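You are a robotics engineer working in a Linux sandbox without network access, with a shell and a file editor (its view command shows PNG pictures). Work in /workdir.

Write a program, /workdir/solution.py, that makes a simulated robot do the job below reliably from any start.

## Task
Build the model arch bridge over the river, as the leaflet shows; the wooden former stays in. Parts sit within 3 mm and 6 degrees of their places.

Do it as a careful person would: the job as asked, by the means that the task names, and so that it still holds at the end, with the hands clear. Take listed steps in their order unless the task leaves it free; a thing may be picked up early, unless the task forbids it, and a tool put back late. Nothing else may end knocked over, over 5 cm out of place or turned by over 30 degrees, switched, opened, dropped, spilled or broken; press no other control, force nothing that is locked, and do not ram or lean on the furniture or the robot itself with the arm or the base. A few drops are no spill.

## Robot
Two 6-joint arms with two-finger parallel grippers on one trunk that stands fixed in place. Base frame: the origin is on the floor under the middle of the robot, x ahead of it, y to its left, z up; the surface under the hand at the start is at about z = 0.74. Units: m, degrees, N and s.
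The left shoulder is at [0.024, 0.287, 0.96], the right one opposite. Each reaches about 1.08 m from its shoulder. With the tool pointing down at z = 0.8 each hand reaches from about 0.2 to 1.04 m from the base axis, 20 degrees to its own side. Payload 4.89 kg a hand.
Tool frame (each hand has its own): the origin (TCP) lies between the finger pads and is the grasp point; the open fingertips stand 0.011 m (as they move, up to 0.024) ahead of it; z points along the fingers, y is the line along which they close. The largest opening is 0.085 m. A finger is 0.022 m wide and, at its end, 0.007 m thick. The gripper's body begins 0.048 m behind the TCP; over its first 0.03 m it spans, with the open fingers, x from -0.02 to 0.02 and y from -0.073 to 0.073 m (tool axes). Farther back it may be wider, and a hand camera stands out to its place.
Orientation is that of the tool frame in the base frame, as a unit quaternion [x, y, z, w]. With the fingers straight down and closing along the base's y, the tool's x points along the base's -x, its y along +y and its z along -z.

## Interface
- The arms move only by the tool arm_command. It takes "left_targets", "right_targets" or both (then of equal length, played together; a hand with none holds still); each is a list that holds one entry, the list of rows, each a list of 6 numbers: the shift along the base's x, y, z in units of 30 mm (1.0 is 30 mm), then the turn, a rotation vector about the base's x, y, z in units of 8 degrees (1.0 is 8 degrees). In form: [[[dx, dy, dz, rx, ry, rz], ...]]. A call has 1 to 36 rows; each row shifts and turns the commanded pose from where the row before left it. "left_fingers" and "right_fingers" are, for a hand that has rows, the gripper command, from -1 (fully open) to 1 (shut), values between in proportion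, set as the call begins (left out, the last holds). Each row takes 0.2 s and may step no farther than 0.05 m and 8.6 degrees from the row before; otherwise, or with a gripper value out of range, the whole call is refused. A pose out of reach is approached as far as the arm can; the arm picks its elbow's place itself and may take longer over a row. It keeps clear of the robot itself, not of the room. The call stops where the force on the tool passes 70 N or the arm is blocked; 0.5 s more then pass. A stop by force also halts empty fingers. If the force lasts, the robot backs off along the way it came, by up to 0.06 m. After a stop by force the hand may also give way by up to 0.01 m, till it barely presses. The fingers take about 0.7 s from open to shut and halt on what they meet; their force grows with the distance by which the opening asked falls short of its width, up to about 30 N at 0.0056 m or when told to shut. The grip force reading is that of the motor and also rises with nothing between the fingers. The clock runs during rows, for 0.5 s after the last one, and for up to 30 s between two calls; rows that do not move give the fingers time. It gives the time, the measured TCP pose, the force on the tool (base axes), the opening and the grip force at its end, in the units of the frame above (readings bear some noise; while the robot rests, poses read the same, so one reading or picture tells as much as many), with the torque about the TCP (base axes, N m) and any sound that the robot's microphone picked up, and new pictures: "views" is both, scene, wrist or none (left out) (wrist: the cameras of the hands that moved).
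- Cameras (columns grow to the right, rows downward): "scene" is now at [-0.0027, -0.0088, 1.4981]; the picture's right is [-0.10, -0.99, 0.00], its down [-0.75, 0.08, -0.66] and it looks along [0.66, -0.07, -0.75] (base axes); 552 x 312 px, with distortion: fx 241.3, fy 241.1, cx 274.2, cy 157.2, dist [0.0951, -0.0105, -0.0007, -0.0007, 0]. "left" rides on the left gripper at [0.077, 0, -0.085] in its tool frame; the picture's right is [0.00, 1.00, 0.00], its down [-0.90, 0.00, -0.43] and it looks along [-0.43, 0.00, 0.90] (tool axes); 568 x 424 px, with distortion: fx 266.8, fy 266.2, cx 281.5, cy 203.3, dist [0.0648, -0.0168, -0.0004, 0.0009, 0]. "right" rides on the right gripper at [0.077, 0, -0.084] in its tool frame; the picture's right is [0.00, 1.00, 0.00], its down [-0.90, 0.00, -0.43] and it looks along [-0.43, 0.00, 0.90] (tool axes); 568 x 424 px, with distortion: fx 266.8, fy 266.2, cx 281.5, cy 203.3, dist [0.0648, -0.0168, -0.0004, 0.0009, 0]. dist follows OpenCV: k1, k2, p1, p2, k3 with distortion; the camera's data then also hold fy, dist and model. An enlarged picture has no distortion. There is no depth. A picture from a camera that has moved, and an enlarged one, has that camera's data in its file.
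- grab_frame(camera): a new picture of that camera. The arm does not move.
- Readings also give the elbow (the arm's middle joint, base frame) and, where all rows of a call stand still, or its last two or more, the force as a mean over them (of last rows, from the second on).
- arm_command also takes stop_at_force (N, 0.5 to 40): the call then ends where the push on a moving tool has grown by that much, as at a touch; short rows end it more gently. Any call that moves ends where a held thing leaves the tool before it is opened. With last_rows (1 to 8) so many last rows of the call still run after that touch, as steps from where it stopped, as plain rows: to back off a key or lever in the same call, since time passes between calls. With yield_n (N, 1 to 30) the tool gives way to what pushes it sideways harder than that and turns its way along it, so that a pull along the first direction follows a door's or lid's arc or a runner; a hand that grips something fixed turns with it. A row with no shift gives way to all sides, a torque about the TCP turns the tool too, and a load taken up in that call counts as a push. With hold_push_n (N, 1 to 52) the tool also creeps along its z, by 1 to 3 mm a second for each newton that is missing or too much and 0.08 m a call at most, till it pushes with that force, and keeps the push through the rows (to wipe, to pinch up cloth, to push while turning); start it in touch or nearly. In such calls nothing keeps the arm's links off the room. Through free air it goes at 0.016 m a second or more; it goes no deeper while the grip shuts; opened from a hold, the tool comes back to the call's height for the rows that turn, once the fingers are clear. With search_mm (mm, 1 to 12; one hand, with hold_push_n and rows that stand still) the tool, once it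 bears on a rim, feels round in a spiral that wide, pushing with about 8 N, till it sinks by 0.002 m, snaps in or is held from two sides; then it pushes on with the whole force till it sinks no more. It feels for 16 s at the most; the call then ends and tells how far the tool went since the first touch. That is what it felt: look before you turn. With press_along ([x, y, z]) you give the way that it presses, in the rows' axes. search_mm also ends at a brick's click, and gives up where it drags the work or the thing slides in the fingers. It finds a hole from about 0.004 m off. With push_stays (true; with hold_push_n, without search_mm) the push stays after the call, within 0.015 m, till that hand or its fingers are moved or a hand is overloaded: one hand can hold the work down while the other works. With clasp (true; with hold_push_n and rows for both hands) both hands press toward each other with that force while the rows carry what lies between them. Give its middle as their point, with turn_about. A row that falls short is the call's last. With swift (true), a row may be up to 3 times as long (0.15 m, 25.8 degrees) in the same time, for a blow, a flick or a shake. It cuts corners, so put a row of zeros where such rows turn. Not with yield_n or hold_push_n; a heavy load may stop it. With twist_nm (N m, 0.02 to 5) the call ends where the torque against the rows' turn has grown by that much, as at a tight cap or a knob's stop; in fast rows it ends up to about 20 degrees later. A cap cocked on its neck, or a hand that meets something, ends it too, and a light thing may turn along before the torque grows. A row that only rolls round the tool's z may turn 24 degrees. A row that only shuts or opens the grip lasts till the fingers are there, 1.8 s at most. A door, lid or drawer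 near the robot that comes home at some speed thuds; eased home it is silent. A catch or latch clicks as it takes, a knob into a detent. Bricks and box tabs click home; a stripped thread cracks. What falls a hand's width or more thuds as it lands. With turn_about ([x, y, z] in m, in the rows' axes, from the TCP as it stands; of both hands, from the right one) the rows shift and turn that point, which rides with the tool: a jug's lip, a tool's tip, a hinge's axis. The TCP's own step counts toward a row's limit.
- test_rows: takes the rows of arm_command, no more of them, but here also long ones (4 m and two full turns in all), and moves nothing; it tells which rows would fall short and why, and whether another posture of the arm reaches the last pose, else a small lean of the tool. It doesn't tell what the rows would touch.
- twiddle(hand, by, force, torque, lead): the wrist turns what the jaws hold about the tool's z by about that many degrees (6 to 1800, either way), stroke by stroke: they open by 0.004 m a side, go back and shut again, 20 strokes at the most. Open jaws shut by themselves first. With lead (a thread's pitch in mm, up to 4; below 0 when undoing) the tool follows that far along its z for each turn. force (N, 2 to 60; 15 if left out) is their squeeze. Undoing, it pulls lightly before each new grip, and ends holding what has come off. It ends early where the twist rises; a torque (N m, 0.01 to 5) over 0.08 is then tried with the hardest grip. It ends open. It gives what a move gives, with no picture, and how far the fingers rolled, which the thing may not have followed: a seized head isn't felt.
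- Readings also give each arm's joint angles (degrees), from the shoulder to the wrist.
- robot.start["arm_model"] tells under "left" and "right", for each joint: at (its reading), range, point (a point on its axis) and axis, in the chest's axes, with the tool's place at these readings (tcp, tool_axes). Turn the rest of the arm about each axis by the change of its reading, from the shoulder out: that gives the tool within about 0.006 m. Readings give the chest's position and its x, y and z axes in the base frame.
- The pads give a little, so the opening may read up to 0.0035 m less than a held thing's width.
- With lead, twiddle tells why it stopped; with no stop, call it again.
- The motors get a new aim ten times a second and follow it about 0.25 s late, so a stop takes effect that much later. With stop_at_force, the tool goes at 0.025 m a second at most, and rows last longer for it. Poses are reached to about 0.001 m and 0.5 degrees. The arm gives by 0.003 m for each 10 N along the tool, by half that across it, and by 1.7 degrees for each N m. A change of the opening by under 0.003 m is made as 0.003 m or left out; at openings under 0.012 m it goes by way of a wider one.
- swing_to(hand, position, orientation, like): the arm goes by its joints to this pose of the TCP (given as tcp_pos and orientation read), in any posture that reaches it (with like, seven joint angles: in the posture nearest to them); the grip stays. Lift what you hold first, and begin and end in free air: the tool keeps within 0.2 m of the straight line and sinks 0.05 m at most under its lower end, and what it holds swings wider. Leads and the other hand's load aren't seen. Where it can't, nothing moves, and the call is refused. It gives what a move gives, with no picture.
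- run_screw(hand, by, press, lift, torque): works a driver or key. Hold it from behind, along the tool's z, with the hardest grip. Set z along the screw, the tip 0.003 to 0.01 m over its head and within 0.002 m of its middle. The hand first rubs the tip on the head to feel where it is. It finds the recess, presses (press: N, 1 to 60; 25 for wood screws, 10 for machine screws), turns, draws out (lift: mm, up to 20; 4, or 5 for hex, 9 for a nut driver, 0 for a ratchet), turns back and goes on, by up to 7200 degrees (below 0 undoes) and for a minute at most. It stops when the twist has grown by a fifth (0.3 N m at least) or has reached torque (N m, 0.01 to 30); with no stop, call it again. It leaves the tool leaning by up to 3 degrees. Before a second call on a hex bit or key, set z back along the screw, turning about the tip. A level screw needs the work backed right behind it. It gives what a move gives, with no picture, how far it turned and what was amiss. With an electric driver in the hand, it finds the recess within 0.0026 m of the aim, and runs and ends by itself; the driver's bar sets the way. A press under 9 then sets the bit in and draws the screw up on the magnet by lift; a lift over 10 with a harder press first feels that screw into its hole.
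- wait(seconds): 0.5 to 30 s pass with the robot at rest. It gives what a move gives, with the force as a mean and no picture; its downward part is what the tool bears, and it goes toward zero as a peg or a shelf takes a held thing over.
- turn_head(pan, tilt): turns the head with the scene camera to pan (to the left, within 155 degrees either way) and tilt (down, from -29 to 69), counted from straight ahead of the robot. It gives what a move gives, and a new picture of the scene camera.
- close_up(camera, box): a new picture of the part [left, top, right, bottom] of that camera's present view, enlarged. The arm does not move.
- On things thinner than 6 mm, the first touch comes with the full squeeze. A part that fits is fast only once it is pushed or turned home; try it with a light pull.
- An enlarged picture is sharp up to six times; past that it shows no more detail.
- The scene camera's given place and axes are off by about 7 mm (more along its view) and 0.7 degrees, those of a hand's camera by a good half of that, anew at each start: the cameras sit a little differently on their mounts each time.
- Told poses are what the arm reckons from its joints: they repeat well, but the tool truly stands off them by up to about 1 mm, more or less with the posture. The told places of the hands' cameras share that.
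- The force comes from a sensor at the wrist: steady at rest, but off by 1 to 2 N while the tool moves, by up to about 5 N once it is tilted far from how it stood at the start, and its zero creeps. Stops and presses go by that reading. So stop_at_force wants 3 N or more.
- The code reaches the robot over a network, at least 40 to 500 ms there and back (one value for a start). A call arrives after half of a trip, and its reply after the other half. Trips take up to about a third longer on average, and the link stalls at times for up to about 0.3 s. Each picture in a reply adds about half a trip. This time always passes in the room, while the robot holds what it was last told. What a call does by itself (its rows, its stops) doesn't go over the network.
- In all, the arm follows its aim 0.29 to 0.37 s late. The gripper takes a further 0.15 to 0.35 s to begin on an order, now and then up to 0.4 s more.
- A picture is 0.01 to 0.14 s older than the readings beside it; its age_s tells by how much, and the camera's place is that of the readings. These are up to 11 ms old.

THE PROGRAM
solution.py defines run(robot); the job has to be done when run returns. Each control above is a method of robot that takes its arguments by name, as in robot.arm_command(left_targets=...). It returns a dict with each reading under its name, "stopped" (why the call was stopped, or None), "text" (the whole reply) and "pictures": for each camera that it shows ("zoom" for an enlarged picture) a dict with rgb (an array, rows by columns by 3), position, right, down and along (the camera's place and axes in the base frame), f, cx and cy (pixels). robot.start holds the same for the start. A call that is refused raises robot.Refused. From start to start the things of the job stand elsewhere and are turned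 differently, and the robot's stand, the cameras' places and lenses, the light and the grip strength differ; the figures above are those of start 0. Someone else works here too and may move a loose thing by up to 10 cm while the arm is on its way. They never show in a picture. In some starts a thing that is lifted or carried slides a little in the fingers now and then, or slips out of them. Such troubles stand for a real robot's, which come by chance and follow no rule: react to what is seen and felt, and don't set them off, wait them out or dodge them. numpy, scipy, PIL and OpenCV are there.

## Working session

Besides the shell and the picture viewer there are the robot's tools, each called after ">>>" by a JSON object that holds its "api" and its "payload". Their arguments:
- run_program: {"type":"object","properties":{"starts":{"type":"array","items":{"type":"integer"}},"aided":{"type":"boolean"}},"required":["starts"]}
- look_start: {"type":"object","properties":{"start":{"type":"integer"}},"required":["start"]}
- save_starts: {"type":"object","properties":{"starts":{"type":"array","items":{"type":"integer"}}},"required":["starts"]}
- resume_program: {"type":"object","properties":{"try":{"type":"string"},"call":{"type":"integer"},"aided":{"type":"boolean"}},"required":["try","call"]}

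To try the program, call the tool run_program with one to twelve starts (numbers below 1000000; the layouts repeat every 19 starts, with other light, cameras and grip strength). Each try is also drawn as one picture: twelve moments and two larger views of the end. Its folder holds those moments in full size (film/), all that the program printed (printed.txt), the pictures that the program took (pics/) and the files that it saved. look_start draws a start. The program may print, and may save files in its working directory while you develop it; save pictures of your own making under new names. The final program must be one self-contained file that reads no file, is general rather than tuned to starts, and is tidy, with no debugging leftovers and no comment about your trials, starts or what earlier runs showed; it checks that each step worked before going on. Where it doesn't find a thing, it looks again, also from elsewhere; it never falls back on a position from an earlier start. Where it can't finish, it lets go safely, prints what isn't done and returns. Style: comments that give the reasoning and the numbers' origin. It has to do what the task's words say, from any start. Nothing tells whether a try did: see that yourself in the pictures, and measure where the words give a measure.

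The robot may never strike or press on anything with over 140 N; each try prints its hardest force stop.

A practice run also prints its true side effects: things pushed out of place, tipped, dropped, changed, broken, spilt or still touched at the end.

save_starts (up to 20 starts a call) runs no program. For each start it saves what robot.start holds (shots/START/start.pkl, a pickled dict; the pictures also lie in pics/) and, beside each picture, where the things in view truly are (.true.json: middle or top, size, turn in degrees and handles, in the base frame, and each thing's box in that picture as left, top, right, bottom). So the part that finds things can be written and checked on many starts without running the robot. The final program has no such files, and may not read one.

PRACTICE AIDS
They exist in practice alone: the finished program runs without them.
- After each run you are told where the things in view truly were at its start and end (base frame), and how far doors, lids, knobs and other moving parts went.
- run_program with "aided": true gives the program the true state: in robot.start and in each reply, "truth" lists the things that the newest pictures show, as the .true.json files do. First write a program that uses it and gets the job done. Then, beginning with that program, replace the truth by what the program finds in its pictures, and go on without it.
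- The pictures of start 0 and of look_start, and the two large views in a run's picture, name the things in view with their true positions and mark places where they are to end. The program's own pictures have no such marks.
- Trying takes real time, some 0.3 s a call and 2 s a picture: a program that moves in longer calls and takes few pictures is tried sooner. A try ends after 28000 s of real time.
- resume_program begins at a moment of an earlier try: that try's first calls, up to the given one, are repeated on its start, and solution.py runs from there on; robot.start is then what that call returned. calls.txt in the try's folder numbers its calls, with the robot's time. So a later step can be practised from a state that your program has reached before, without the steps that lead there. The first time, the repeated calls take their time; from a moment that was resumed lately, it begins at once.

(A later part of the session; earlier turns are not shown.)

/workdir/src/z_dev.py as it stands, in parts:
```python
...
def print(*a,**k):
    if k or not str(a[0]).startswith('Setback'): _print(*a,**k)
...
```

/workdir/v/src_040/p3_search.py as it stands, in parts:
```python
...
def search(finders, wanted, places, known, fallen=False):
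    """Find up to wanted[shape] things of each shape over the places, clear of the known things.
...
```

>>> {"api": "run_program", "payload": {"starts": [103,109,200,201,202,203,204,205], "aided": true}}

```text
start 103: the program ran to its end; ended at 1746 s after 599 calls; force stops 0; side effects: none; picture: runs/040_start103/film.png
truly, at the start (base frame, m): brick abutment middle [0.548, 0.2, 0.765], turned -100.0 degrees; curved brick spandrel middle [0.7, 0.337, 0.763], turned 8.0 degrees; brick abutment middle [0.604, 0.039, 0.765], turned 115.0 degrees; curved brick spandrel middle [0.762, -0.101, 0.763], turned -93.0 degrees; wooden arch former middle [0.869, 0.275, 0.77], turned 94.0 degrees; brick arch segment middle [0.651, 0.253, 0.749], turned -94.0 degrees; brick arch segment middle [0.667, -0.038, 0.749], turned -169.0 degrees; brick arch segment middle [0.571, 0.345, 0.749], turned 74.0 degrees; brick arch segment middle [0.611, 0.165, 0.749], turned -166.0 degrees; keystone middle [0.676, 0.187, 0.749], turned 46.0 degrees; road deck middle [0.882, 0.089, 0.746], turned -94.0 degrees; parapet wall middle [0.754, 0.415, 0.751], turned -168.0 degrees; parapet wall middle [0.626, -0.149, 0.751], turned 42.0 degrees; model poplar tree middle [0.815, -0.012, 0.791], turned -79.0 degrees; model poplar tree middle [0.523, 0.041, 0.791], turned 40.0 degrees; plastered partition middle [0.661, -0.283, 0.79], turned -90.0 degrees
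truly, at the end (base frame, m): brick abutment middle [0.756, 0.04, 0.773], turned -90.0 degrees; curved brick spandrel middle [0.756, 0.188, 0.815], turned 90.0 degrees; brick abutment middle [0.756, 0.2, 0.773], turned 90.0 degrees; curved brick spandrel middle [0.756, 0.052, 0.815], turned -90.0 degrees; wooden arch former middle [0.756, 0.12, 0.78], turned -90.0 degrees; brick arch segment middle [0.755, 0.071, 0.797], turned -90.0 degrees; brick arch segment middle [0.755, 0.093, 0.813], turned 90.0 degrees; brick arch segment middle [0.756, 0.168, 0.797], turned -90.0 degrees; brick arch segment middle [0.756, 0.147, 0.813], turned 90.0 degrees; keystone middle [0.756, 0.12, 0.819], turned 90.0 degrees; road deck middle [0.757, 0.12, 0.834], turned -90.0 degrees; parapet wall middle [0.777, 0.12, 0.846], turned -90.0 degrees; parapet wall middle [0.737, 0.12, 0.846], turned 90.0 degrees; model poplar tree middle [0.81, 0.028, 0.795], turned 146.0 degrees; model poplar tree middle [0.81, 0.211, 0.795], turned -37.0 degrees

start 109: the program ran to its end; ended at 1305 s after 480 calls; force stops 0; side effects: none; picture: runs/040_start109/film.png
truly, at the start (base frame, m): brick abutment middle [0.853, 0.138, 0.765], turned 15.0 degrees; curved brick spandrel middle [0.601, 0.089, 0.763], turned 1.0 degrees; brick abutment middle [0.576, -0.257, 0.765], turned 162.0 degrees; curved brick spandrel middle [0.876, -0.306, 0.763], turned -92.0 degrees; wooden arch former middle [0.968, 0.116, 0.77], turned -127.0 degrees; brick arch segment middle [0.748, 0.046, 0.749], turned -111.0 degrees; brick arch segment middle [0.75, -0.042, 0.749], turned 22.0 degrees; brick arch segment middle [0.674, -0.044, 0.749], turned 24.0 degrees; brick arch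 segment middle [0.57, -0.163, 0.749], turned -8.0 degrees; keystone middle [1.0, -0.318, 0.749], turned 120.0 degrees; road deck middle [1.0, -0.11, 0.746], turned -91.0 degrees; parapet wall middle [0.863, 0.219, 0.751], turned -8.0 degrees; parapet wall middle [0.862, -0.384, 0.751], turned -7.0 degrees; model poplar tree middle [0.746, -0.146, 0.791], turned 136.0 degrees; model poplar tree middle [0.678, -0.124, 0.791], turned -91.0 degrees; plastered partition middle [0.761, -0.483, 0.79], turned -90.0 degrees
truly, at the end (base frame, m): brick abutment middle [0.856, 0.0, 0.773], turned 90.0 degrees; curved brick spandrel middle [0.856, -0.148, 0.815], turned -90.0 degrees; brick abutment middle [0.856, -0.16, 0.773], turned -90.0 degrees; curved brick spandrel middle [0.856, -0.012, 0.815], turned 90.0 degrees; wooden arch former middle [0.856, -0.08, 0.78], turned -90.0 degrees; brick arch segment middle [0.856, -0.128, 0.797], turned 90.0 degrees; brick arch segment middle [0.856, -0.053, 0.813], turned -90.0 degrees; brick arch segment middle [0.856, -0.107, 0.813], turned 90.0 degrees; brick arch segment middle [0.857, -0.032, 0.797], turned 90.0 degrees; keystone middle [0.856, -0.081, 0.819], turned -90.0 degrees; road deck middle [0.855, -0.08, 0.834], turned 90.0 degrees; parapet wall middle [0.875, -0.08, 0.846], turned 90.0 degrees; parapet wall middle [0.835, -0.08, 0.846], turned 90.0 degrees; model poplar tree middle [0.909, -0.172, 0.795], turned -146.0 degrees; model poplar tree middle [0.909, 0.013, 0.795], turned 14.0 degrees

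start 200: the program ran to its end; ended at 1461 s after 512 calls; force stops 0; side effects: none; picture: runs/040_start200/film.png
truly, at the start (base frame, m): brick abutment middle [0.593, 0.12, 0.765], turned 118.0 degrees; curved brick spandrel middle [0.673, 0.239, 0.763], turned -99.0 degrees; brick abutment middle [0.594, -0.054, 0.765], turned 111.0 degrees; curved brick spandrel middle [0.651, -0.195, 0.763], turned 87.0 degrees; wooden arch former middle [0.794, 0.222, 0.77], turned -78.0 degrees; brick arch segment middle [0.908, 0.251, 0.749], turned 101.0 degrees; brick arch segment middle [0.513, 0.081, 0.749], turned 28.0 degrees; brick arch segment middle [0.474, 0.17, 0.749], turned 66.0 degrees; brick arch segment middle [0.475, -0.061, 0.749], turned -5.0 degrees; keystone middle [0.516, -0.189, 0.749], turned 68.0 degrees; road deck middle [0.858, -0.003, 0.746], turned -89.0 degrees; parapet wall middle [0.731, 0.32, 0.751], turned 2.0 degrees; parapet wall middle [0.593, -0.266, 0.751], turned 175.0 degrees; model poplar tree middle [0.866, -0.258, 0.791], turned 9.0 degrees; model poplar tree middle [0.864, -0.182, 0.791], turned 70.0 degrees; plastered partition middle [0.611, -0.383, 0.79], turned -90.0 degrees
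truly, at the end (base frame, m): brick abutment middle [0.706, 0.1, 0.773], turned 90.0 degrees; curved brick spandrel middle [0.706, -0.048, 0.815], turned -90.0 degrees; brick abutment middle [0.706, -0.06, 0.773], turned -90.0 degrees; curved brick spandrel middle [0.706, 0.088, 0.815], turned 90.0 degrees; wooden arch former middle [0.706, 0.02, 0.78], turned -90.0 degrees; brick arch segment middle [0.706, 0.047, 0.813], turned -90.0 degrees; brick arch segment middle [0.706, -0.007, 0.813], turned -90.0 degrees; brick arch segment middle [0.706, -0.028, 0.797], turned 90.0 degrees; brick arch segment middle [0.706, 0.068, 0.797], turned -90.0 degrees; keystone middle [0.706, 0.02, 0.819], turned 90.0 degrees; road deck middle [0.705, 0.019, 0.834], turned -90.0 degrees; parapet wall middle [0.725, 0.019, 0.846], turned -90.0 degrees; parapet wall middle [0.686, 0.02, 0.846], turned 90.0 degrees; model poplar tree middle [0.76, -0.072, 0.795], turned -143.0 degrees; model poplar tree middle [0.76, 0.111, 0.795], turned -108.0 degrees; door panel middle [0.611, -0.473, 0.775], turned -90.0 degrees

start 201: the program ran to its end; ended at 910 s after 373 calls; force stops 0; side effects: none; picture: runs/040_start201/film.png
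truly, at the start (base frame, m): brick abutment middle [0.619, 0.187, 0.765], turned 156.0 degrees; curved brick spandrel middle [0.706, 0.177, 0.763], turned 83.0 degrees; brick abutment middle [0.677, -0.243, 0.765], turned -97.0 degrees; curved brick spandrel middle [0.448, -0.022, 0.763], turned -29.0 degrees; wooden arch former middle [0.801, 0.175, 0.77], turned -80.0 degrees; brick arch segment middle [0.585, 0.053, 0.749], turned 83.0 degrees; brick arch segment middle [0.53, -0.289, 0.749], turned 117.0 degrees; brick arch segment middle [0.524, 0.12, 0.749], turned 54.0 degrees; brick arch segment middle [0.604, -0.203, 0.749], turned 35.0 degrees; keystone middle [0.533, -0.084, 0.749], turned 1.0 degrees; road deck middle [0.83, -0.01, 0.746], turned -85.0 degrees; parapet wall middle [0.778, 0.267, 0.751], turned 10.0 degrees; parapet wall middle [0.756, -0.326, 0.751], turned 166.0 degrees; model poplar tree middle [0.593, -0.102, 0.791], turned 108.0 degrees; model poplar tree middle [0.719, -0.157, 0.791], turned -154.0 degrees; plastered partition middle [0.611, -0.433, 0.79], turned -90.0 degrees
truly, at the end (base frame, m): brick abutment middle [0.705, -0.11, 0.773], turned -90.0 degrees; curved brick spandrel middle [0.706, 0.038, 0.815], turned 90.0 degrees; brick abutment middle [0.706, 0.05, 0.773], turned 90.0 degrees; curved brick spandrel middle [0.706, -0.098, 0.815], turned -90.0 degrees; wooden arch former middle [0.706, -0.031, 0.78], turned -90.0 degrees; brick arch segment middle [0.706, -0.079, 0.797], turned 90.0 degrees; brick arch segment middle [0.706, -0.057, 0.813], turned 90.0 degrees; brick arch segment middle [0.706, 0.018, 0.797], turned 90.0 degrees; brick arch segment middle [0.706, -0.004, 0.813], turned 90.0 degrees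; keystone middle [0.706, -0.03, 0.819], turned -90.0 degrees; road deck middle [0.705, -0.03, 0.834], turned -90.0 degrees; parapet wall middle [0.725, -0.031, 0.846], turned -90.0 degrees; parapet wall middle [0.685, -0.03, 0.846], turned 90.0 degrees; model poplar tree middle [0.76, -0.122, 0.795], turned -122.0 degrees; model poplar tree middle [0.759, 0.062, 0.795], turned 41.0 degrees; door panel middle [0.611, -0.523, 0.775], turned -90.0 degrees

start 202: the program ran to its end; ended at 1021 s after 374 calls; force stops 0; side effects: none; picture: runs/040_start202/film.png
truly, at the start (base frame, m): brick abutment middle [0.722, 0.298, 0.765], turned -147.0 degrees; curved brick spandrel middle [0.618, 0.275, 0.763], turned 120.0 degrees; brick abutment middle [0.732, -0.187, 0.765], turned -104.0 degrees; curved brick spandrel middle [0.8, -0.145, 0.763], turned 91.0 degrees; wooden arch former middle [0.906, 0.26, 0.77], turned 91.0 degrees; brick arch segment middle [0.629, 0.11, 0.749], turned -138.0 degrees; brick arch segment middle [0.553, -0.176, 0.749], turned 50.0 degrees; brick arch segment middle [0.844, 0.272, 0.749], turned -168.0 degrees; brick arch segment middle [0.621, -0.017, 0.749], turned 62.0 degrees; keystone middle [0.696, -0.075, 0.749], turned 100.0 degrees; road deck middle [0.941, 0.07, 0.746], turned -90.0 degrees; parapet wall middle [0.72, 0.104, 0.751], turned 88.0 degrees; parapet wall middle [0.886, 0.059, 0.751], turned -90.0 degrees; model poplar tree middle [0.924, -0.157, 0.791], turned 136.0 degrees; model poplar tree middle [0.577, -0.086, 0.791], turned -1.0 degrees; plastered partition middle [0.711, -0.333, 0.79], turned -90.0 degrees
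truly, at the end (base frame, m): brick abutment middle [0.806, -0.01, 0.773], turned -90.0 degrees; curved brick spandrel middle [0.806, 0.001, 0.815], turned -90.0 degrees; brick abutment middle [0.806, 0.15, 0.773], turned 90.0 degrees; curved brick spandrel middle [0.806, 0.138, 0.815], turned 90.0 degrees; wooden arch former middle [0.806, 0.069, 0.78], turned 90.0 degrees; brick arch segment middle [0.806, 0.021, 0.797], turned 90.0 degrees; brick arch segment middle [0.806, 0.096, 0.813], turned -90.0 degrees; brick arch segment middle [0.806, 0.118, 0.797], turned -90.0 degrees; brick arch segment middle [0.805, 0.043, 0.813], turned 90.0 degrees; keystone middle [0.805, 0.07, 0.819], turned 90.0 degrees; road deck middle [0.807, 0.069, 0.834], turned -90.0 degrees; parapet wall middle [0.827, 0.069, 0.846], turned -90.0 degrees; parapet wall middle [0.787, 0.069, 0.846], turned -90.0 degrees; model poplar tree middle [0.859, 0.162, 0.795], turned -151.0 degrees

start 203: the program ran to its end; ended at 1262 s after 427 calls; force stops 0; side effects: none; picture: runs/040_start203/film.png
truly, at the start (base frame, m): brick abutment middle [0.628, 0.183, 0.765], turned -2.0 degrees; curved brick spandrel middle [0.783, 0.098, 0.763], turned 7.0 degrees; brick abutment middle [0.604, -0.248, 0.765], turned -152.0 degrees; curved brick spandrel middle [0.786, -0.3, 0.763], turned 167.0 degrees; wooden arch former middle [0.575, 0.046, 0.77], turned 82.0 degrees; brick arch segment middle [0.685, 0.053, 0.749], turned -64.0 degrees; brick arch segment middle [0.558, -0.118, 0.749], turned -80.0 degrees; brick arch segment middle [0.629, -0.171, 0.749], turned -69.0 degrees; brick arch segment middle [0.663, -0.085, 0.749], turned -40.0 degrees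; keystone middle [0.914, 0.137, 0.749], turned -166.0 degrees; road deck middle [0.933, -0.029, 0.746], turned 104.0 degrees; parapet wall middle [0.893, 0.205, 0.751], turned 12.0 degrees; parapet wall middle [0.791, -0.387, 0.751], turned 175.0 degrees; model poplar tree middle [0.687, -0.336, 0.791], turned -42.0 degrees; model poplar tree middle [0.913, -0.206, 0.791], turned -123.0 degrees; plastered partition middle [0.711, -0.483, 0.79], turned -90.0 degrees
truly, at the end (base frame, m): brick abutment middle [0.806, 0.0, 0.773], turned 90.0 degrees; curved brick spandrel middle [0.806, -0.012, 0.815], turned 90.0 degrees; brick abutment middle [0.806, -0.16, 0.773], turned -90.0 degrees; curved brick spandrel middle [0.806, -0.148, 0.815], turned -90.0 degrees; wooden arch former middle [0.806, -0.08, 0.78], turned 90.0 degrees; brick arch segment middle [0.805, -0.032, 0.797], turned -90.0 degrees; brick arch segment middle [0.807, -0.053, 0.813], turned -90.0 degrees; brick arch segment middle [0.806, -0.107, 0.813], turned 90.0 degrees; brick arch segment middle [0.806, -0.129, 0.797], turned 90.0 degrees; keystone middle [0.806, -0.08, 0.819], turned 90.0 degrees; road deck middle [0.806, -0.08, 0.834], turned 90.0 degrees; parapet wall middle [0.786, -0.081, 0.846], turned -90.0 degrees; parapet wall middle [0.826, -0.08, 0.846], turned -90.0 degrees; model poplar tree middle [0.859, 0.012, 0.795], turned -76.0 degrees; door panel middle [0.711, -0.573, 0.775], turned -90.0 degrees; plastered partition middle [0.711, -0.483, 0.79], turned -90.0 degrees

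start 204: the program ran to its end; ended at 2566 s after 835 calls; force stops 0; side effects: none; picture: runs/040_start204/film.png
truly, at the start (base frame, m): brick abutment middle [0.853, 0.138, 0.765], turned 15.0 degrees; curved brick spandrel middle [0.601, 0.089, 0.763], turned 1.0 degrees; brick abutment middle [0.576, -0.257, 0.765], turned 162.0 degrees; curved brick spandrel middle [0.876, -0.306, 0.763], turned -92.0 degrees; wooden arch former middle [0.968, 0.116, 0.77], turned -127.0 degrees; brick arch segment middle [0.748, 0.046, 0.749], turned -111.0 degrees; brick arch segment middle [0.75, -0.042, 0.749], turned 22.0 degrees; brick arch segment middle [0.674, -0.044, 0.749], turned 24.0 degrees; brick arch segment middle [0.57, -0.163, 0.749], turned -8.0 degrees; keystone middle [1.0, -0.318, 0.749], turned 120.0 degrees; road deck middle [1.0, -0.11, 0.746], turned -91.0 degrees; parapet wall middle [0.863, 0.219, 0.751], turned -8.0 degrees; parapet wall middle [0.862, -0.384, 0.751], turned -7.0 degrees; model poplar tree middle [0.746, -0.146, 0.791], turned 136.0 degrees; model poplar tree middle [0.678, -0.124, 0.791], turned -91.0 degrees; plastered partition middle [0.761, -0.483, 0.79], turned -90.0 degrees
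truly, at the end (base frame, m): brick abutment middle [0.856, 0.0, 0.773], turned 90.0 degrees; curved brick spandrel middle [0.855, -0.012, 0.815], turned 90.0 degrees; brick abutment middle [0.856, -0.16, 0.773], turned -90.0 degrees; curved brick spandrel middle [0.856, -0.148, 0.815], turned -90.0 degrees; wooden arch former middle [0.856, -0.08, 0.78], turned -90.0 degrees; brick arch segment middle [0.856, -0.107, 0.813], turned -90.0 degrees; brick arch segment middle [0.855, -0.053, 0.813], turned 90.0 degrees; brick arch segment middle [0.856, -0.128, 0.797], turned 90.0 degrees; brick arch segment middle [0.856, -0.032, 0.797], turned -90.0 degrees; keystone middle [0.855, -0.08, 0.819], turned -90.0 degrees; road deck middle [0.855, -0.079, 0.834], turned -90.0 degrees; parapet wall middle [0.875, -0.08, 0.846], turned -90.0 degrees; parapet wall middle [0.834, -0.079, 0.846], turned 90.0 degrees; model poplar tree middle [0.91, -0.172, 0.795], turned -110.0 degrees; model poplar tree middle [0.909, 0.012, 0.795], turned 2.0 degrees

start 205: the program ran to its end; ended at 1028 s after 391 calls; force stops 0; side effects: none; picture: runs/040_start205/film.png
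truly, at the start (base frame, m): brick abutment middle [0.634, 0.303, 0.765], turned 178.0 degrees; curved brick spandrel middle [0.85, 0.257, 0.763], turned 64.0 degrees; brick abutment middle [0.725, -0.27, 0.765], turned -136.0 degrees; curved brick spandrel middle [0.54, -0.305, 0.763], turned 52.0 degrees; wooden arch former middle [0.779, 0.229, 0.77], turned -90.0 degrees; brick arch segment middle [0.634, 0.235, 0.749], turned -41.0 degrees; brick arch segment middle [0.655, -0.154, 0.749], turned 64.0 degrees; brick arch segment middle [0.719, 0.238, 0.749], turned 158.0 degrees; brick arch segment middle [0.609, 0.142, 0.749], turned 92.0 degrees; keystone middle [0.53, 0.058, 0.749], turned 79.0 degrees; road deck middle [0.842, -0.066, 0.746], turned -89.0 degrees; parapet wall middle [0.512, 0.211, 0.751], turned 69.0 degrees; parapet wall middle [0.554, -0.132, 0.751], turned -99.0 degrees; model poplar tree middle [0.8, -0.313, 0.791], turned 173.0 degrees; model poplar tree middle [0.727, -0.17, 0.791], turned 53.0 degrees; brick gable middle [0.68, -0.383, 0.79], turned -90.0 degrees
truly, at the end (base frame, m): brick abutment middle [0.706, 0.1, 0.773], turned 90.0 degrees; curved brick spandrel middle [0.706, 0.088, 0.815], turned 90.0 degrees; brick abutment middle [0.706, -0.06, 0.773], turned -90.0 degrees; curved brick spandrel middle [0.706, -0.048, 0.815], turned -90.0 degrees; wooden arch former middle [0.706, 0.02, 0.78], turned -90.0 degrees; brick arch segment middle [0.704, -0.028, 0.797], turned -90.0 degrees; brick arch segment middle [0.706, 0.047, 0.813], turned 90.0 degrees; brick arch segment middle [0.706, -0.007, 0.813], turned -90.0 degrees; brick arch segment middle [0.706, 0.068, 0.797], turned -90.0 degrees; keystone middle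 [0.706, 0.02, 0.819], turned 90.0 degrees; road deck middle [0.705, 0.02, 0.834], turned -90.0 degrees; parapet wall middle [0.725, 0.02, 0.846], turned 90.0 degrees; parapet wall middle [0.685, 0.02, 0.846], turned 90.0 degrees; model poplar tree middle [0.76, -0.072, 0.795], turned -71.0 degrees; model poplar tree middle [0.76, 0.112, 0.795], turned 20.0 degrees; door panel middle [0.611, -0.473, 0.775], turned -90.0 degrees
```

```bash
cd /workdir; for d in runs/040_*; do echo "== $d"; grep -E "TROUBLE|CRASH|stopped|handover|drag|push|doubtful| end " $d/log.txt | grep -v "the push on the tool\|touch" | cut -c1-170; done; cat t40.py
```

```text
== runs/040_start103
[93 300s 261r] stopped left stopped in row 7 (left hand): the held thing left the tool; the comman [0.6 0.7 0.5] [573.31 199.45 825.46] 38.40
[93 300s 261r] TROUBLE the abutment is no longer in the fingers
[207 594s 482r] stopped left stopped in row 19 (left hand): the held thing left the tool; the comma [0.6 0.7 1.2] [725.11 104.95 861.96] 37.60
[207 594s 482r] TROUBLE the arch segment is no longer in the fingers
[279 832s 682r] TROUBLE the keystone lies a little elsewhere
[321 933s 768r] stopped left stopped in row 5 (left hand): the held thing left the tool; the comman [-0.3  1.   0.5] [711.81 335.65 841.46] 38.80
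[321 933s 768r] TROUBLE the spandrel is no longer in the fingers
[449 1300s 1073r] stopped left stopped in row 16 (left hand): the held thing left the tool; the comma [ 0.2 -0.3  0.9] [593.71  84.75 956.56] 24.40
[449 1300s 1073r] TROUBLE the tree is no longer in the fingers
[521 1515s 1242r] doubtful tree 0.69 [541.61 157.2  754.53]
[572 1690s 1355r] stopped left stopped in row 16 (left hand): the force on the tool changed by as muc [-0.2  0.1  0.9] [814.21 212.15 825.76] 29.20
[599 1745s 1392r] end 15 372
== runs/040_start109
[178 473s 379r] stopped right stopped in row 5 (right hand): the held thing left the tool; the comma [-1.   0.1 -0.9] [678.98 -42.65 835.1 ] 38.20
[178 473s 379r] TROUBLE the arch segment is no longer in the fingers
[250 644s 506r] stopped right stopped in row 5 (right hand): the held thing left the tool; the comma [-0.3 -0.1  0.6] [610.38  88.25 880.3 ] 37.10
[250 644s 506r] TROUBLE the spandrel is no longer in the fingers
[318 816s 659r] drag deck right [ 995.15 -109.63  778.06] [ 0.43  0.25 -0.87] [-17.55  -9.6    0.  ]
[326 844s 675r] dragged [1.  1.  3.6] [-17.27  -9.42  -0.17   0.01  -0.26   0.23]
[394 1024s 853r] stopped left stopped in row 25 (left hand): the force on the tool changed by as muc [0.2 0.2 0.9] [676.92 179.65 772.5 ] 8.60
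[414 1083s 899r] stopped right stopped in row 24 (right hand): the force on the tool changed by as mu [-0.4  1.4  1.4] [ 873.88 -109.75  875.1 ] 8.60
[480 1305s 1312r] end 15 331
== runs/040_start200
[90 280s 254r] stopped left stopped in row 7 (left hand): the held thing left the tool; the comman [ 0.5  0.3 -0.3] [784.88 202.48 884.32] 27.30
[90 280s 254r] TROUBLE the former is no longer in the fingers
[127 389s 336r] stopped left stopped in row 6 (left hand): the held thing left the tool; the comman [ 0.6 -0.5  0.6] [746.98 204.48 854.82] 54.90
[127 389s 336r] TROUBLE the former is no longer in the fingers
[211 632s 508r] stopped right stopped in row 24 (right hand): the force on the tool changed by as mu [ 0.9 -0.5  0.8] [706.82  77.12 820.98] 43.10
[326 922s 713r] stopped left stopped in row 12 (left hand): the held thing left the tool; the comma [ 0.9 -0.3  0.6] [590.58  88.68 881.22] 37.20
[326 922s 713r] TROUBLE the spandrel is no longer in the fingers
[355 1024s 818r] stopped left stopped in row 25 (left hand): the force on the tool changed by as muc [ 1.2 -0.8  2.3] [529.38 193.98 780.52] 43.10
[512 1460s 1131r] end 15 283
== runs/040_start201
[61 195s 204r] stopped right stopped in row 24 (right hand): the force on the tool changed by as mu [-0.5  0.3 -0.3] [ 445.39 -188.9   810.45] 29.60
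[373 909s 766r] end 15 265
== runs/040_start202
[374 1020s 939r] end 15 280
== runs/040_start203
[49 189s 190r] TROUBLE the abutment isn't where it was thought to be
[108 348s 301r] stopped right stopped in row 6 (right hand): the held thing left the tool; the comma [ 0.2 -1.  -0.4] [586.81  36.25 865.01] 27.60
[108 348s 301r] TROUBLE the former is no longer in the fingers
[153 484s 397r] stopped left stopped in row 25 (left hand): the force on the tool changed by as muc [ 0.3 -0.8  4.1] [524.49 112.15 793.49] 59.50
[427 1260s 966r] end 15 277
== runs/040_start204
[79 256s 234r] stopped left stopped in row 12 (left hand): the held thing left the tool; the comma [-0.3  0.3 -0.6] [855.58  67.14 814.53] 38.40
[79 256s 234r] TROUBLE the abutment is no longer in the fingers
[123 380s 317r] stopped right stopped in row 13 (right hand): the held thing left the tool; the comm [-0.8 -1.  -0.8] [946.22 -53.04 859.47] 25.80
[123 380s 317r] TROUBLE the former is no longer in the fingers
[152 471s 386r] stopped right stopped in row 25 (right hand): the force on the tool changed by as mu [ 0.1 -0.1  1.9] [ 619.92 -351.44  793.87] 60.00
[186 560s 448r] stopped right stopped in row 15 (right hand): the held thing left the tool; the comm [-0.8 -1.5 -0.9] [ 654.82 -155.44  915.17] 38.00
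[186 560s 448r] TROUBLE the arch segment is no longer in the fingers
[324 924s 704r] stopped right stopped in row 14 (right hand): the held thing left the tool; the comm [-0.1 -0.7 -0.2] [762.62 -65.84 880.87] 38.40
[324 924s 704r] TROUBLE the spandrel is no longer in the fingers
[396 1118s 883r] drag deck right [ 994.46 -114.78  778.26] [ 0.43  0.25 -0.87] [-17.56  -9.57   0.  ]
[401 1138s 894r] dragged [2.4 1.6 2.8] [-17.13  -9.15  -0.29   0.1   -0.35   0.01]
[403 1139s 899r] drag deck left [978.21 -36.39 778.26] [ 0.43 -0.25 -0.87] [-5.67 99.84  0.  ]
[415 1189s 928r] dragged [-0.2 -1.4  3.1] [-4.73 98.72 -0.13 -0.49 -0.24 -0.23]
[423 1215s 954r] stopped left stopped in row 5 (left hand): the held thing left the tool; the comman [-0.2  0.4 -1.5] [972.38  76.54 883.03] 50.20
[423 1215s 954r] TROUBLE the deck is no longer in the fingers
[511 1503s 1198r] stopped left stopped in row 24 (left hand): the force on the tool changed by as muc [0.3 0.  1. ] [679.48 180.74 772.43] 8.40
[562 1706s 1550r] stopped left stopped in row 21 (left hand): the held thing left the tool; the comma [ 0.2  0.3 -0.3] [882.48 130.14 896.63] 24.30
[562 1706s 1550r] TROUBLE the tree is no longer in the fingers
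[632 1912s 1702r] doubtful tree 0.71 [893.5  188.63 754.59]
[670 2055s 1930r] stopped left stopped in row 20 (left hand): the held thing left the tool; the comma [ 0.2  1.3 -0.5] [906.98  42.34 844.13] 24.30
[670 2055s 1930r] TROUBLE the tree is no longer in the fingers
[696 2133s 1993r] stopped left stopped in row 30 (left hand): the held thing left the tool; the comma [ 1.  -1.1 -0.6] [787.98 165.84 802.83] 24.30
[696 2133s 1993r] TROUBLE the tree is no longer in the fingers
[766 2337s 2151r] doubtful tree 0.70 [758.53 188.28 754.59]
[835 2566s 2477r] end 15 409
== runs/040_start205
[204 538s 442r] TROUBLE the spandrel isn't where it was thought to be
[391 1028s 830r] end 15 280
# t40.py : grips per shape over dev runs: opening at shut, stops at shut, natural losses
import glob,re,collections,sys
S=collections.defaultdict(lambda:[0,0,0]);rows=collections.defaultdict(list)
for f in sorted(glob.glob('runs/*/log.txt')):
    run=f.split('/')[1];L=open(f).read().splitlines();cur=None
    for i,l in enumerate(L):
        m=re.search(r'\] (move|handover) (arch segment|\w+) (left|right)',l)
        if m: cur=m.group(2);hand=m.group(3)
        m=re.search(r'\] shut ([\d.]+) ([\d.]+)',l)
        if m and cur:
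            o,w=map(float,m.groups())
            if not w-4<o<w+4: continue
            st='left the tool' in L[i-1];res='ok';slid=''
            for k in L[i+1:]:
                if 'INJECT' in k: res='inj';break
                if 'no longer' in k: res='LOST';break
                if '] over #' in k and not re.search(r'\[([^\]]*)\] [\d.]+$',k): break
                if '] over #' in k:
                    v=[float(x) for x in re.search(r'\[([^\]]*)\] [\d.]+$',k).group(1).split()];slid=f'~{(v[0]**2+v[1]**2+v[2]**2)**.5:.0f}' if (v[0]**2+v[1]**2+v[2]**2)>6 else '';break
                if '] move ' in k: break
            if res!='inj':
                key=cur+(' gentle' if cur=='tree' and run>='022' else '');S[key][0]+=1;S[key][1]+=res=='LOST';S[key][2]+=bool(slid)
            if cur=='tree': rows[run].append(f"{o:.1f}{hand[0]}{'!' if st else ''}{'' if res=='ok' else ':'+res}{slid}")
for k,v in S.items(): print(k,'grips %d lost %d slid %d'%tuple(v))
for r,v in rows.items(): print(r,*v)
```

```bash
cd /workdir; for d in runs/02[6-9]_* runs/03[0-6]_*; do if [ -f $d/log.txt ]; then n=$(grep -c "TROUBLE.*no longer" $d/log.txt); i=$(grep -c INJECT $d/log.txt); else n=$(grep -c "no longer" $d/printed.txt); i=0; fi; echo -n "${d#runs/}:$((n-i)) "; done; echo; grep Setback runs/03*_start103/printed.txt runs/03*_start109/printed.txt | cut -c1-120 | head -40; python3 t40.py | head -14
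```

```text
026_start51:2 026_start52:0 026_start62:0 026_start63:1 026_start64:3 026_start65:4 026_start66:1 026_start67:0 027_start68:2 027_start69:4 027_start70:5 027_start71:0 027_start72:2 027_start73:0 027_start74:0 027_start75:0 028_start70:0 029_start76:0 029_start77:1 029_start78:1 029_start79:2 029_start80:0 029_start81:0 030_start1241:0 030_start40377:0 030_start82:1 030_start83:1 030_start84:0 030_start85:0 030_start86:0 030_start905112:0 031_start83:7 032_start83:0 033_start83:1 034_start87:0 034_start88:0 034_start89:1 034_start90:0 034_start91:0 034_start92:0 034_start93:1 034_start94:0 035_start100:0 035_start101:2 035_start102:1 035_start95:2 035_start96:1 035_start97:0 035_start98:0 035_start99:2 036_start103:4 036_start104:0 036_start105:0 036_start106:0 036_start107:1 036_start108:0 036_start109:1 036_start110:0 
runs/036_start103/printed.txt:Setback: the abutment is no longer in the fingers.
runs/036_start103/printed.txt:Setback: the abutment is no longer in the fingers.
runs/036_start103/printed.txt:Setback: the former is no longer in the fingers.
runs/036_start103/printed.txt:Setback: the tree is no longer in the fingers.
runs/036_start103/printed.txt:Setback: the tree isn't where it was thought to be.
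runs/036_start103/printed.txt:Setback: the tree isn't where it was thought to be.
runs/036_start103/printed.txt:Setback: the tree isn't where it was thought to be.
runs/036_start103/printed.txt:Setback: the tree isn't where it was thought to be.
runs/036_start103/printed.txt:Setback: the tree isn't where it was thought to be.
runs/036_start103/printed.txt:Setback: no tree is to be seen.
runs/036_start103/printed.txt:Setback: no tree is to be seen.
runs/036_start103/printed.txt:Setback: no tree is to be seen.
runs/036_start103/printed.txt:Setback: no tree is to be seen.
runs/036_start103/printed.txt:Setback: no tree is to be seen.
runs/036_start103/printed.txt:Setback: no tree is to be seen.
runs/036_start109/printed.txt:Setback: the abutment is no longer in the fingers.
runs/036_start109/printed.txt:Setback: no abutment is to be seen.
runs/036_start109/printed.txt:Setback: no abutment is to be seen.
runs/036_start109/printed.txt:Setback: no abutment is to be seen.
runs/036_start109/printed.txt:Setback: no abutment is to be seen.
runs/036_start109/printed.txt:Setback: no abutment is to be seen.
runs/036_start109/printed.txt:Setback: no abutment is to be seen.
runs/036_start109/printed.txt:Setback: no abutment is to be seen.
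runs/036_start109/printed.txt:Setback: no abutment is to be seen.
runs/036_start109/printed.txt:Setback: no abutment is to be seen.
runs/036_start109/printed.txt:Setback: no abutment is to be seen.
abutment grips 156 lost 8 slid 8
former grips 97 lost 10 slid 4
arch segment grips 329 lost 13 slid 19
keystone grips 89 lost 2 slid 3
spandrel grips 195 lost 15 slid 7
deck grips 86 lost 5 slid 4
parapet grips 167 lost 1 slid 16
tree grips 85 lost 4 slid 1
tree gentle grips 154 lost 23 slid 6
014_start1 29.1l 29.1r
014_start12 29.6l 29.6r
014_start5 29.6r
015_start12 29.2l 29.2r
015_start14 29.2r:LOST 29.2r 29.6r 29.6l
```

```bash
cd /workdir; cat t46.py; grep -h "\] shut" runs/040*/log.txt | awk '{print $5,$6}' | sort | uniq -c | sort -k3n | awk '{printf "%s×%s/%s ", $1,$2,$3}'; echo; grep -h "\] seat" runs/040*/log.txt | cut -d']' -f2- | head -40
```

```text
# t46.py : natural slips in dev runs: where the hand stopped, where the part was found
import glob,re,numpy as np,os
from tr import truths
key={'abutment':'abutment','keystone':'keystone','spandrel':'spandrel','arch segment':'arch segment','former':'former','deck':'deck','parapet':'parapet','tree':'tree'}
for f in sorted(glob.glob('runs/*/log.txt')):
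    run=f.split('/')[1];L=open(f).read().splitlines();inj=False;T=None
    for i,l in enumerate(L):
        if '] shut ' in l: inj=False;shut=l;c0=int(l[1:].split()[0])
        if 'INJECT' in l: inj=True
        m=re.search(r'TROUBLE the (.*) is no longer',l)
        if m and not inj:
            c=int(l[1:].split()[0]);n=m.group(1)
            st=re.search(r'row (\d+).*\] \[([^\]]*)\] ([\d.]+)$',L[i-1])
            if not st: continue
            hand=np.array([float(x) for x in st.group(2).split()])
            land=None
            if os.path.exists(f'runs/{run}/truth.pkl'):
                T=T or list(truths('runs/'+run))
                before={tuple(np.round(x['centre'],3)) for cc,k,t in T if cc<=c0 for x in t if key[n] in x['name']}
                for cc,k,t in T:
                    if c<cc<c+60:
                        new=[x for x in t if key[n] in x['name'] and min([np.linalg.norm(np.array(x['centre'])-b) for b in before],default=1)>.003]
                        if new: land=np.array(new[0]['centre'])*1000;tilt=new[0]['tilt'];break
            if land is None:
                for k in L[i+1:i+30]:
                    mm=re.search(r'missing #\d+ .*'+n[:9]+r' ([\d.]+) \[([^\]]*)\]',k)
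                    if mm and float(mm.group(1))>.7: land=np.array([float(x) for x in mm.group(2).split()]);tilt='?';break
            print(run[:3]+':'+run[9:],n[:8],'call+%d'%(c-c0),'row',st.group(1),'h%d'%(hand[2]-740),'open',st.group(3),'->',None if land is None else ('%.0f mm'%np.linalg.norm((land-hand)[:2]),int(land[2]),tilt))
1×8.70/8.50 2×8.30/8.50 2×8.50/8.50 3×8.60/8.50 11×8.40/8.50 1×18.00/17.80 2×29.20/29.80 4×29.10/29.80 4×29.30/29.80 4×29.50/29.80 11×29.60/29.80 1×31.60/32 2×31.50/32 3×32.00/32 5×31.90/32 1×36.50/36.50 2×43.60/43.20 6×43.70/43.20 8×43.20/43.20 9×43.30/43.20 10×43.10/43.20 2×43.50/43.40 6×43.20/43.40 6×43.30/43.40 8×43.10/43.40 2×43.30/43.60 4×43.70/43.60 5×43.10/43.60 7×43.20/43.60 2×45.90/46.10 6×46.00/46.10 1×54.80/55 1×54.90/55 1×55.00/55 1×55.20/55 1×55.40/55 2×54.70/55 2×55.10/55 2×55.30/55 1×60.00/59.60 3×59.50/59.60 
 seat [ 0.34  0.22 -0.2  -0.07  0.27  0.07] [-1.  -1.1  8.3]
 seat [ 0.24 -0.21 -0.17  0.02 -0.03 -0.2 ] [-1.7 -1.4  5.3]
 seat [ 0.36 -0.09 -0.39 -0.22 -0.06  0.06] [-1.5 -0.3  6.8]
 seat [-0.04  0.02  0.73 -0.03  0.01  0.07] [-0.6  0.3  6.3]
 seat [ 0.57  0.56 -0.05  0.01 -0.3   0.01] [0.9 0.3 5.9]
 seat [ 0.93 -0.58 -0.01 -0.25 -0.11 -0.1 ] [-0.6 -1.2  5.6]
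 seat [ 0.07 -0.41 -0.46  0.   -0.09 -0.12] [0.2 0.8 4.4]
 seat [ 0.02 -0.66 -0.25 -0.    0.12 -0.05] [-1.  -1.1  8.3]
 seat [-0.04  0.15 -0.17  0.22 -0.18 -0.01] [ 0.  -0.1  6.4]
 seat [ 0.31  0.29 -0.66  0.36 -0.06 -0.16] [-0.9  0.6  4.7]
 seat [ 0.55 -0.07  0.18 -0.07  0.15  0.29] [-1.3  0.4  5.5]
 seat [ 0.12 -0.06  0.01 -0.06 -0.02  0.08] [-0.8  0.5  5.3]
 seat [-0.03  0.05  0.26  0.15 -0.12  0.1 ] [-1.1 -0.4  5.1]
 seat [ 0.21 -0.05  1.04 -0.    0.06 -0.09] [-1.5  0.5  8.5]
 seat [ 0.17 -0.06  0.33  0.2  -0.14 -0.1 ] [-0.5  0.3  5.7]
 seat [-0.09 -0.43 -0.6   0.21 -0.33  0.12] [0.  0.4 3.9]
 seat [ 0.55  0.54  0.44  0.21 -0.34 -0.15] [-0.5 -1.2  7. ]
 seat [ 0.47  0.05  8.82 -0.09  0.01 -0.23] [-0.3 -0.1  0.2]
 seat [-0.36  0.27 -1.61  0.02 -0.15 -0.17] [-0.2  0.   2.6]
 seat [ 0.24 -0.16 -0.25 -0.04 -0.05 -0.33] [-1.5  0.2  4.3]
 seat [ 0.67 -0.   -0.53 -0.16 -0.02 -0.23] [-0.8  0.5  4.5]
 seat [ 0.32 -0.26 -0.11  0.22 -0.2   0.03] [-1.1  0.5  6.7]
 seat [0.27 0.45 0.32 0.02 0.23 0.  ] [-0.9 -0.1  5.9]
 seat [ 0.54 -0.17 -0.43 -0.36  0.06  0.2 ] [-0.6 -0.6  3.9]
 seat [ 0.5   0.09 -0.41 -0.3  -0.09  0.17] [-0.2  1.1  5.4]
 seat [ 0.26  0.16 -0.34  0.23 -0.05  0.25] [-0.8 -0.9  4.1]
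 seat [ 0.13 -0.4  -0.45  0.05  0.03 -0.06] [-0.2  0.6  4.5]
 seat [-0.2  -0.28  0.32 -0.12  0.05  0.34] [-1.4 -0.6  7. ]
 seat [ 0.42  0.02 -0.06  0.04 -0.15 -0.02] [-0.3 -0.3  5. ]
 seat [ 0.54 -0.08  0.06 -0.01  0.44 -0.18] [-2.3 -0.5  8.1]
 seat [ 0.11  0.46 -0.2  -0.12 -0.04 -0.03] [-0.7 -0.5  5.2]
 seat [ 0.19  0.15  0.52  0.06 -0.02 -0.17] [-1.  -0.9  5.8]
 seat [ 0.22 -0.54  1.48 -0.08 -0.29 -0.12] [-0.3  0.3  1.4]
 seat [-0.12  0.41  3.5  -0.26 -0.22 -0.05] [0.2 0.5 1. ]
 seat [-0.29  0.02 -0.73 -0.04  0.02  0.22] [-0.2 -0.4  3.6]
 seat [-0.12  0.87  0.3   0.02 -0.22 -0.08] [-0.4  0.   6.4]
 seat [ 0.14  0.44 -0.82 -0.03 -0.02 -0.1 ] [-0.5  0.7  3.5]
 seat [ 0.03 -0.02 -0.12 -0.04  0.12  0.15] [-1.3  1.8  5.7]
 seat [ 0.61  0.12 -0.12 -0.01 -0.17 -0.17] [-2.4  1.2  5.6]
 seat [ 0.01  0.32 -1.23 -0.19  0.29  0.14] [-0.4  0.1  7.8]
```

```bash
cd /workdir; grep -n "\] shut\|\] move" runs/040_start201/log.txt | head -6; sed -n 45,56p runs/040_start201/calls.txt | cut -c1-220; python3 - <<'E'
import glob,re,collections
# tree losses by kind of grip and pose
S=collections.defaultdict(lambda:[0,0])
for f in sorted(glob.glob('runs/*/log.txt')):
    run=f.split('/')[1];L=open(f).read().splitlines();cur=None
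    for i,l in enumerate(L):
        m=re.search(r'\] move (arch segment|\w+) (left|right) \[[^\]]*\] (\d+)',l)
        if m: cur=m.group(1);rest=m.group(3)
        if '] handover' in l: cur=None
        m=re.search(r'\] shut ([\d.]+) ([\d.]+)',l)
        if m and cur:
            o,w=map(float,m.groups())
            if not w-4<o<w+4: continue
            res='ok'
            for k in L[i+1:]:
                if 'INJECT' in k: res='inj';break
                if 'no longer' in k: res='LOST';break
                if '] move ' in k: break
            if res!='inj':
                key=('tree' if cur=='tree' else 'other', 'upright' if rest=='0' else 'fallen','gentle' if (run>='040' or cur=='tree' and w>20 and run>='022') else 'hard', w>20 if cur=='tree' else '');S[key][0]+=1;S[key][1]+=res=='LOST'
for k in sorted(S): print(k,S[k])
E
```

```text
16:[49 140s 173r] move tree right [ 718.93 -157.    790.86] 0 9.57 to [ 445.   -190.09  739.84] [ 0. -0. -1.] [ 0.  0. -1.] 43.80 43.80
18:[54 179s 191r] shut 29.60 29.80 [-0.5 -0.6  0.3] [-0.32  0.15 -0.32 -0.23 -0.01 -0.15]
43:[80 230s 229r] move abutment right [ 676.12 -243.22  765.35] 0 1.50 to [704.84  50.09 747.86] [-0.  0. -1.] [ 0. -0. -1.] 57.60 57.60
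45:[86 249s 237r] shut 43.10 43.60 [ 0.  -1.1  1.4] [-0.55 -0.29  0.5  -0.09 -0.08 -0.3 ]
53:[99 275s 258r] move abutment right [617.64 187.73 765.35] 0 0.00 to [ 704.95 -109.91  747.86] [ 0.  0. -1.] [ 0.  0. -1.] 57.60 57.60
55:[104 288s 264r] shut 43.10 43.60 [-1.4 -0.7  0.9] [-0.27 -0.24  1.1  -0.02 -0.11  0.08]
45 140.2 s arm_command
46 140.3 s close_up
47 140.6 s close_up
48 140.8 s close_up
49 141.0 s close_up
50 171.5 s arm_command
51 171.7 s close_up
52 173.2 s arm_command
53 177.4 s arm_command
54 179.4 s arm_command
55 184.2 s arm_command
56 186.2 s arm_command
('other', 'fallen', 'gentle', '') [14, 1]
('other', 'fallen', 'hard', '') [64, 6]
('other', 'upright', 'gentle', '') [116, 13]
('other', 'upright', 'hard', '') [905, 34]
('tree', 'fallen', 'gentle', True) [28, 5]
('tree', 'fallen', 'hard', False) [4, 0]
('tree', 'fallen', 'hard', True) [25, 1]
('tree', 'upright', 'gentle', True) [122, 18]
('tree', 'upright', 'hard', True) [60, 3]
```

```bash
cd /workdir; cat > solution.py <<'E'
def run(robot):
    r=robot.wait(seconds=.5);print('now',r['right_opening'],r['right_finger_force'])
    for sq in (5,6,7,8,10,14,20,43.4):
        for o in (55,43.4-sq):
            r=robot.arm_command(right_targets=[[[0]*6]*6],right_fingers=min(1,1-o/42.6))
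        r2=robot.wait(seconds=1)
        print(sq,r['right_opening'],r['right_finger_force'],r2['right_opening'],r2['right_finger_force'])
E
```

```text
(no output)
```

>>> {"api": "resume_program", "payload": {"try": "040_start201", "call": 86, "aided": true}}

```text
start 201: the program ran to its end; ended at 304 s after 25 calls; force stops 0; side effects: ab abutment1 is still touched; picture: runs/041_start201/film.png
truly, at the start (base frame, m): brick abutment middle [0.619, 0.187, 0.765], turned 156.0 degrees; curved brick spandrel middle [0.706, 0.177, 0.763], turned 83.0 degrees; brick abutment middle [0.677, -0.243, 0.765], turned -97.0 degrees; curved brick spandrel middle [0.448, -0.022, 0.763], turned -29.0 degrees; wooden arch former middle [0.801, 0.175, 0.77], turned -80.0 degrees; brick arch segment middle [0.585, 0.053, 0.749], turned 83.0 degrees; brick arch segment middle [0.53, -0.289, 0.749], turned 117.0 degrees; brick arch segment middle [0.524, 0.12, 0.749], turned 54.0 degrees; brick arch segment middle [0.604, -0.203, 0.749], turned 35.0 degrees; keystone middle [0.533, -0.084, 0.749], turned 1.0 degrees; road deck middle [0.83, -0.01, 0.746], turned -85.0 degrees; parapet wall middle [0.778, 0.267, 0.751], turned 10.0 degrees; parapet wall middle [0.756, -0.326, 0.751], turned 166.0 degrees; model poplar tree middle [0.593, -0.102, 0.791], turned 108.0 degrees; model poplar tree middle [0.719, -0.157, 0.791], turned -154.0 degrees; plastered partition middle [0.611, -0.433, 0.79], turned -90.0 degrees
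truly, at the end (base frame, m): brick abutment middle [0.619, 0.187, 0.765], turned 156.0 degrees; curved brick spandrel middle [0.706, 0.177, 0.763], turned 83.0 degrees; brick abutment middle [0.677, -0.243, 0.765], turned -97.0 degrees; curved brick spandrel middle [0.448, -0.022, 0.763], turned -29.0 degrees; wooden arch former middle [0.801, 0.175, 0.77], turned -80.0 degrees; brick arch segment middle [0.585, 0.053, 0.749], turned 83.0 degrees; brick arch segment middle [0.53, -0.289, 0.749], turned 117.0 degrees; brick arch segment middle [0.524, 0.12, 0.749], turned 54.0 degrees; brick arch segment middle [0.604, -0.203, 0.749], turned 35.0 degrees; keystone middle [0.533, -0.084, 0.749], turned 1.0 degrees; road deck middle [0.83, -0.01, 0.746], turned -85.0 degrees; parapet wall middle [0.778, 0.267, 0.751], turned 10.0 degrees; parapet wall middle [0.756, -0.326, 0.751], turned 166.0 degrees; model poplar tree middle [0.593, -0.102, 0.791], turned 108.0 degrees; model poplar tree middle [0.446, -0.189, 0.791], turned -62.0 degrees; brick gable middle [0.68, -0.433, 0.79], turned -90.0 degrees
now 0.0431 18.9
5 0.0431 19.2 0.0431 19.2
6 0.0431 31.1 0.0431 30.5
7 0.0431 31.2 0.0431 30.7
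8 0.0431 31.2 0.0431 31.7
10 0.0431 28.7 0.0431 29.0
14 0.0431 31.7 0.0431 31.8
20 0.0431 31.7 0.0431 31.2
43.4 0.0431 31.6 0.0431 31.5
```

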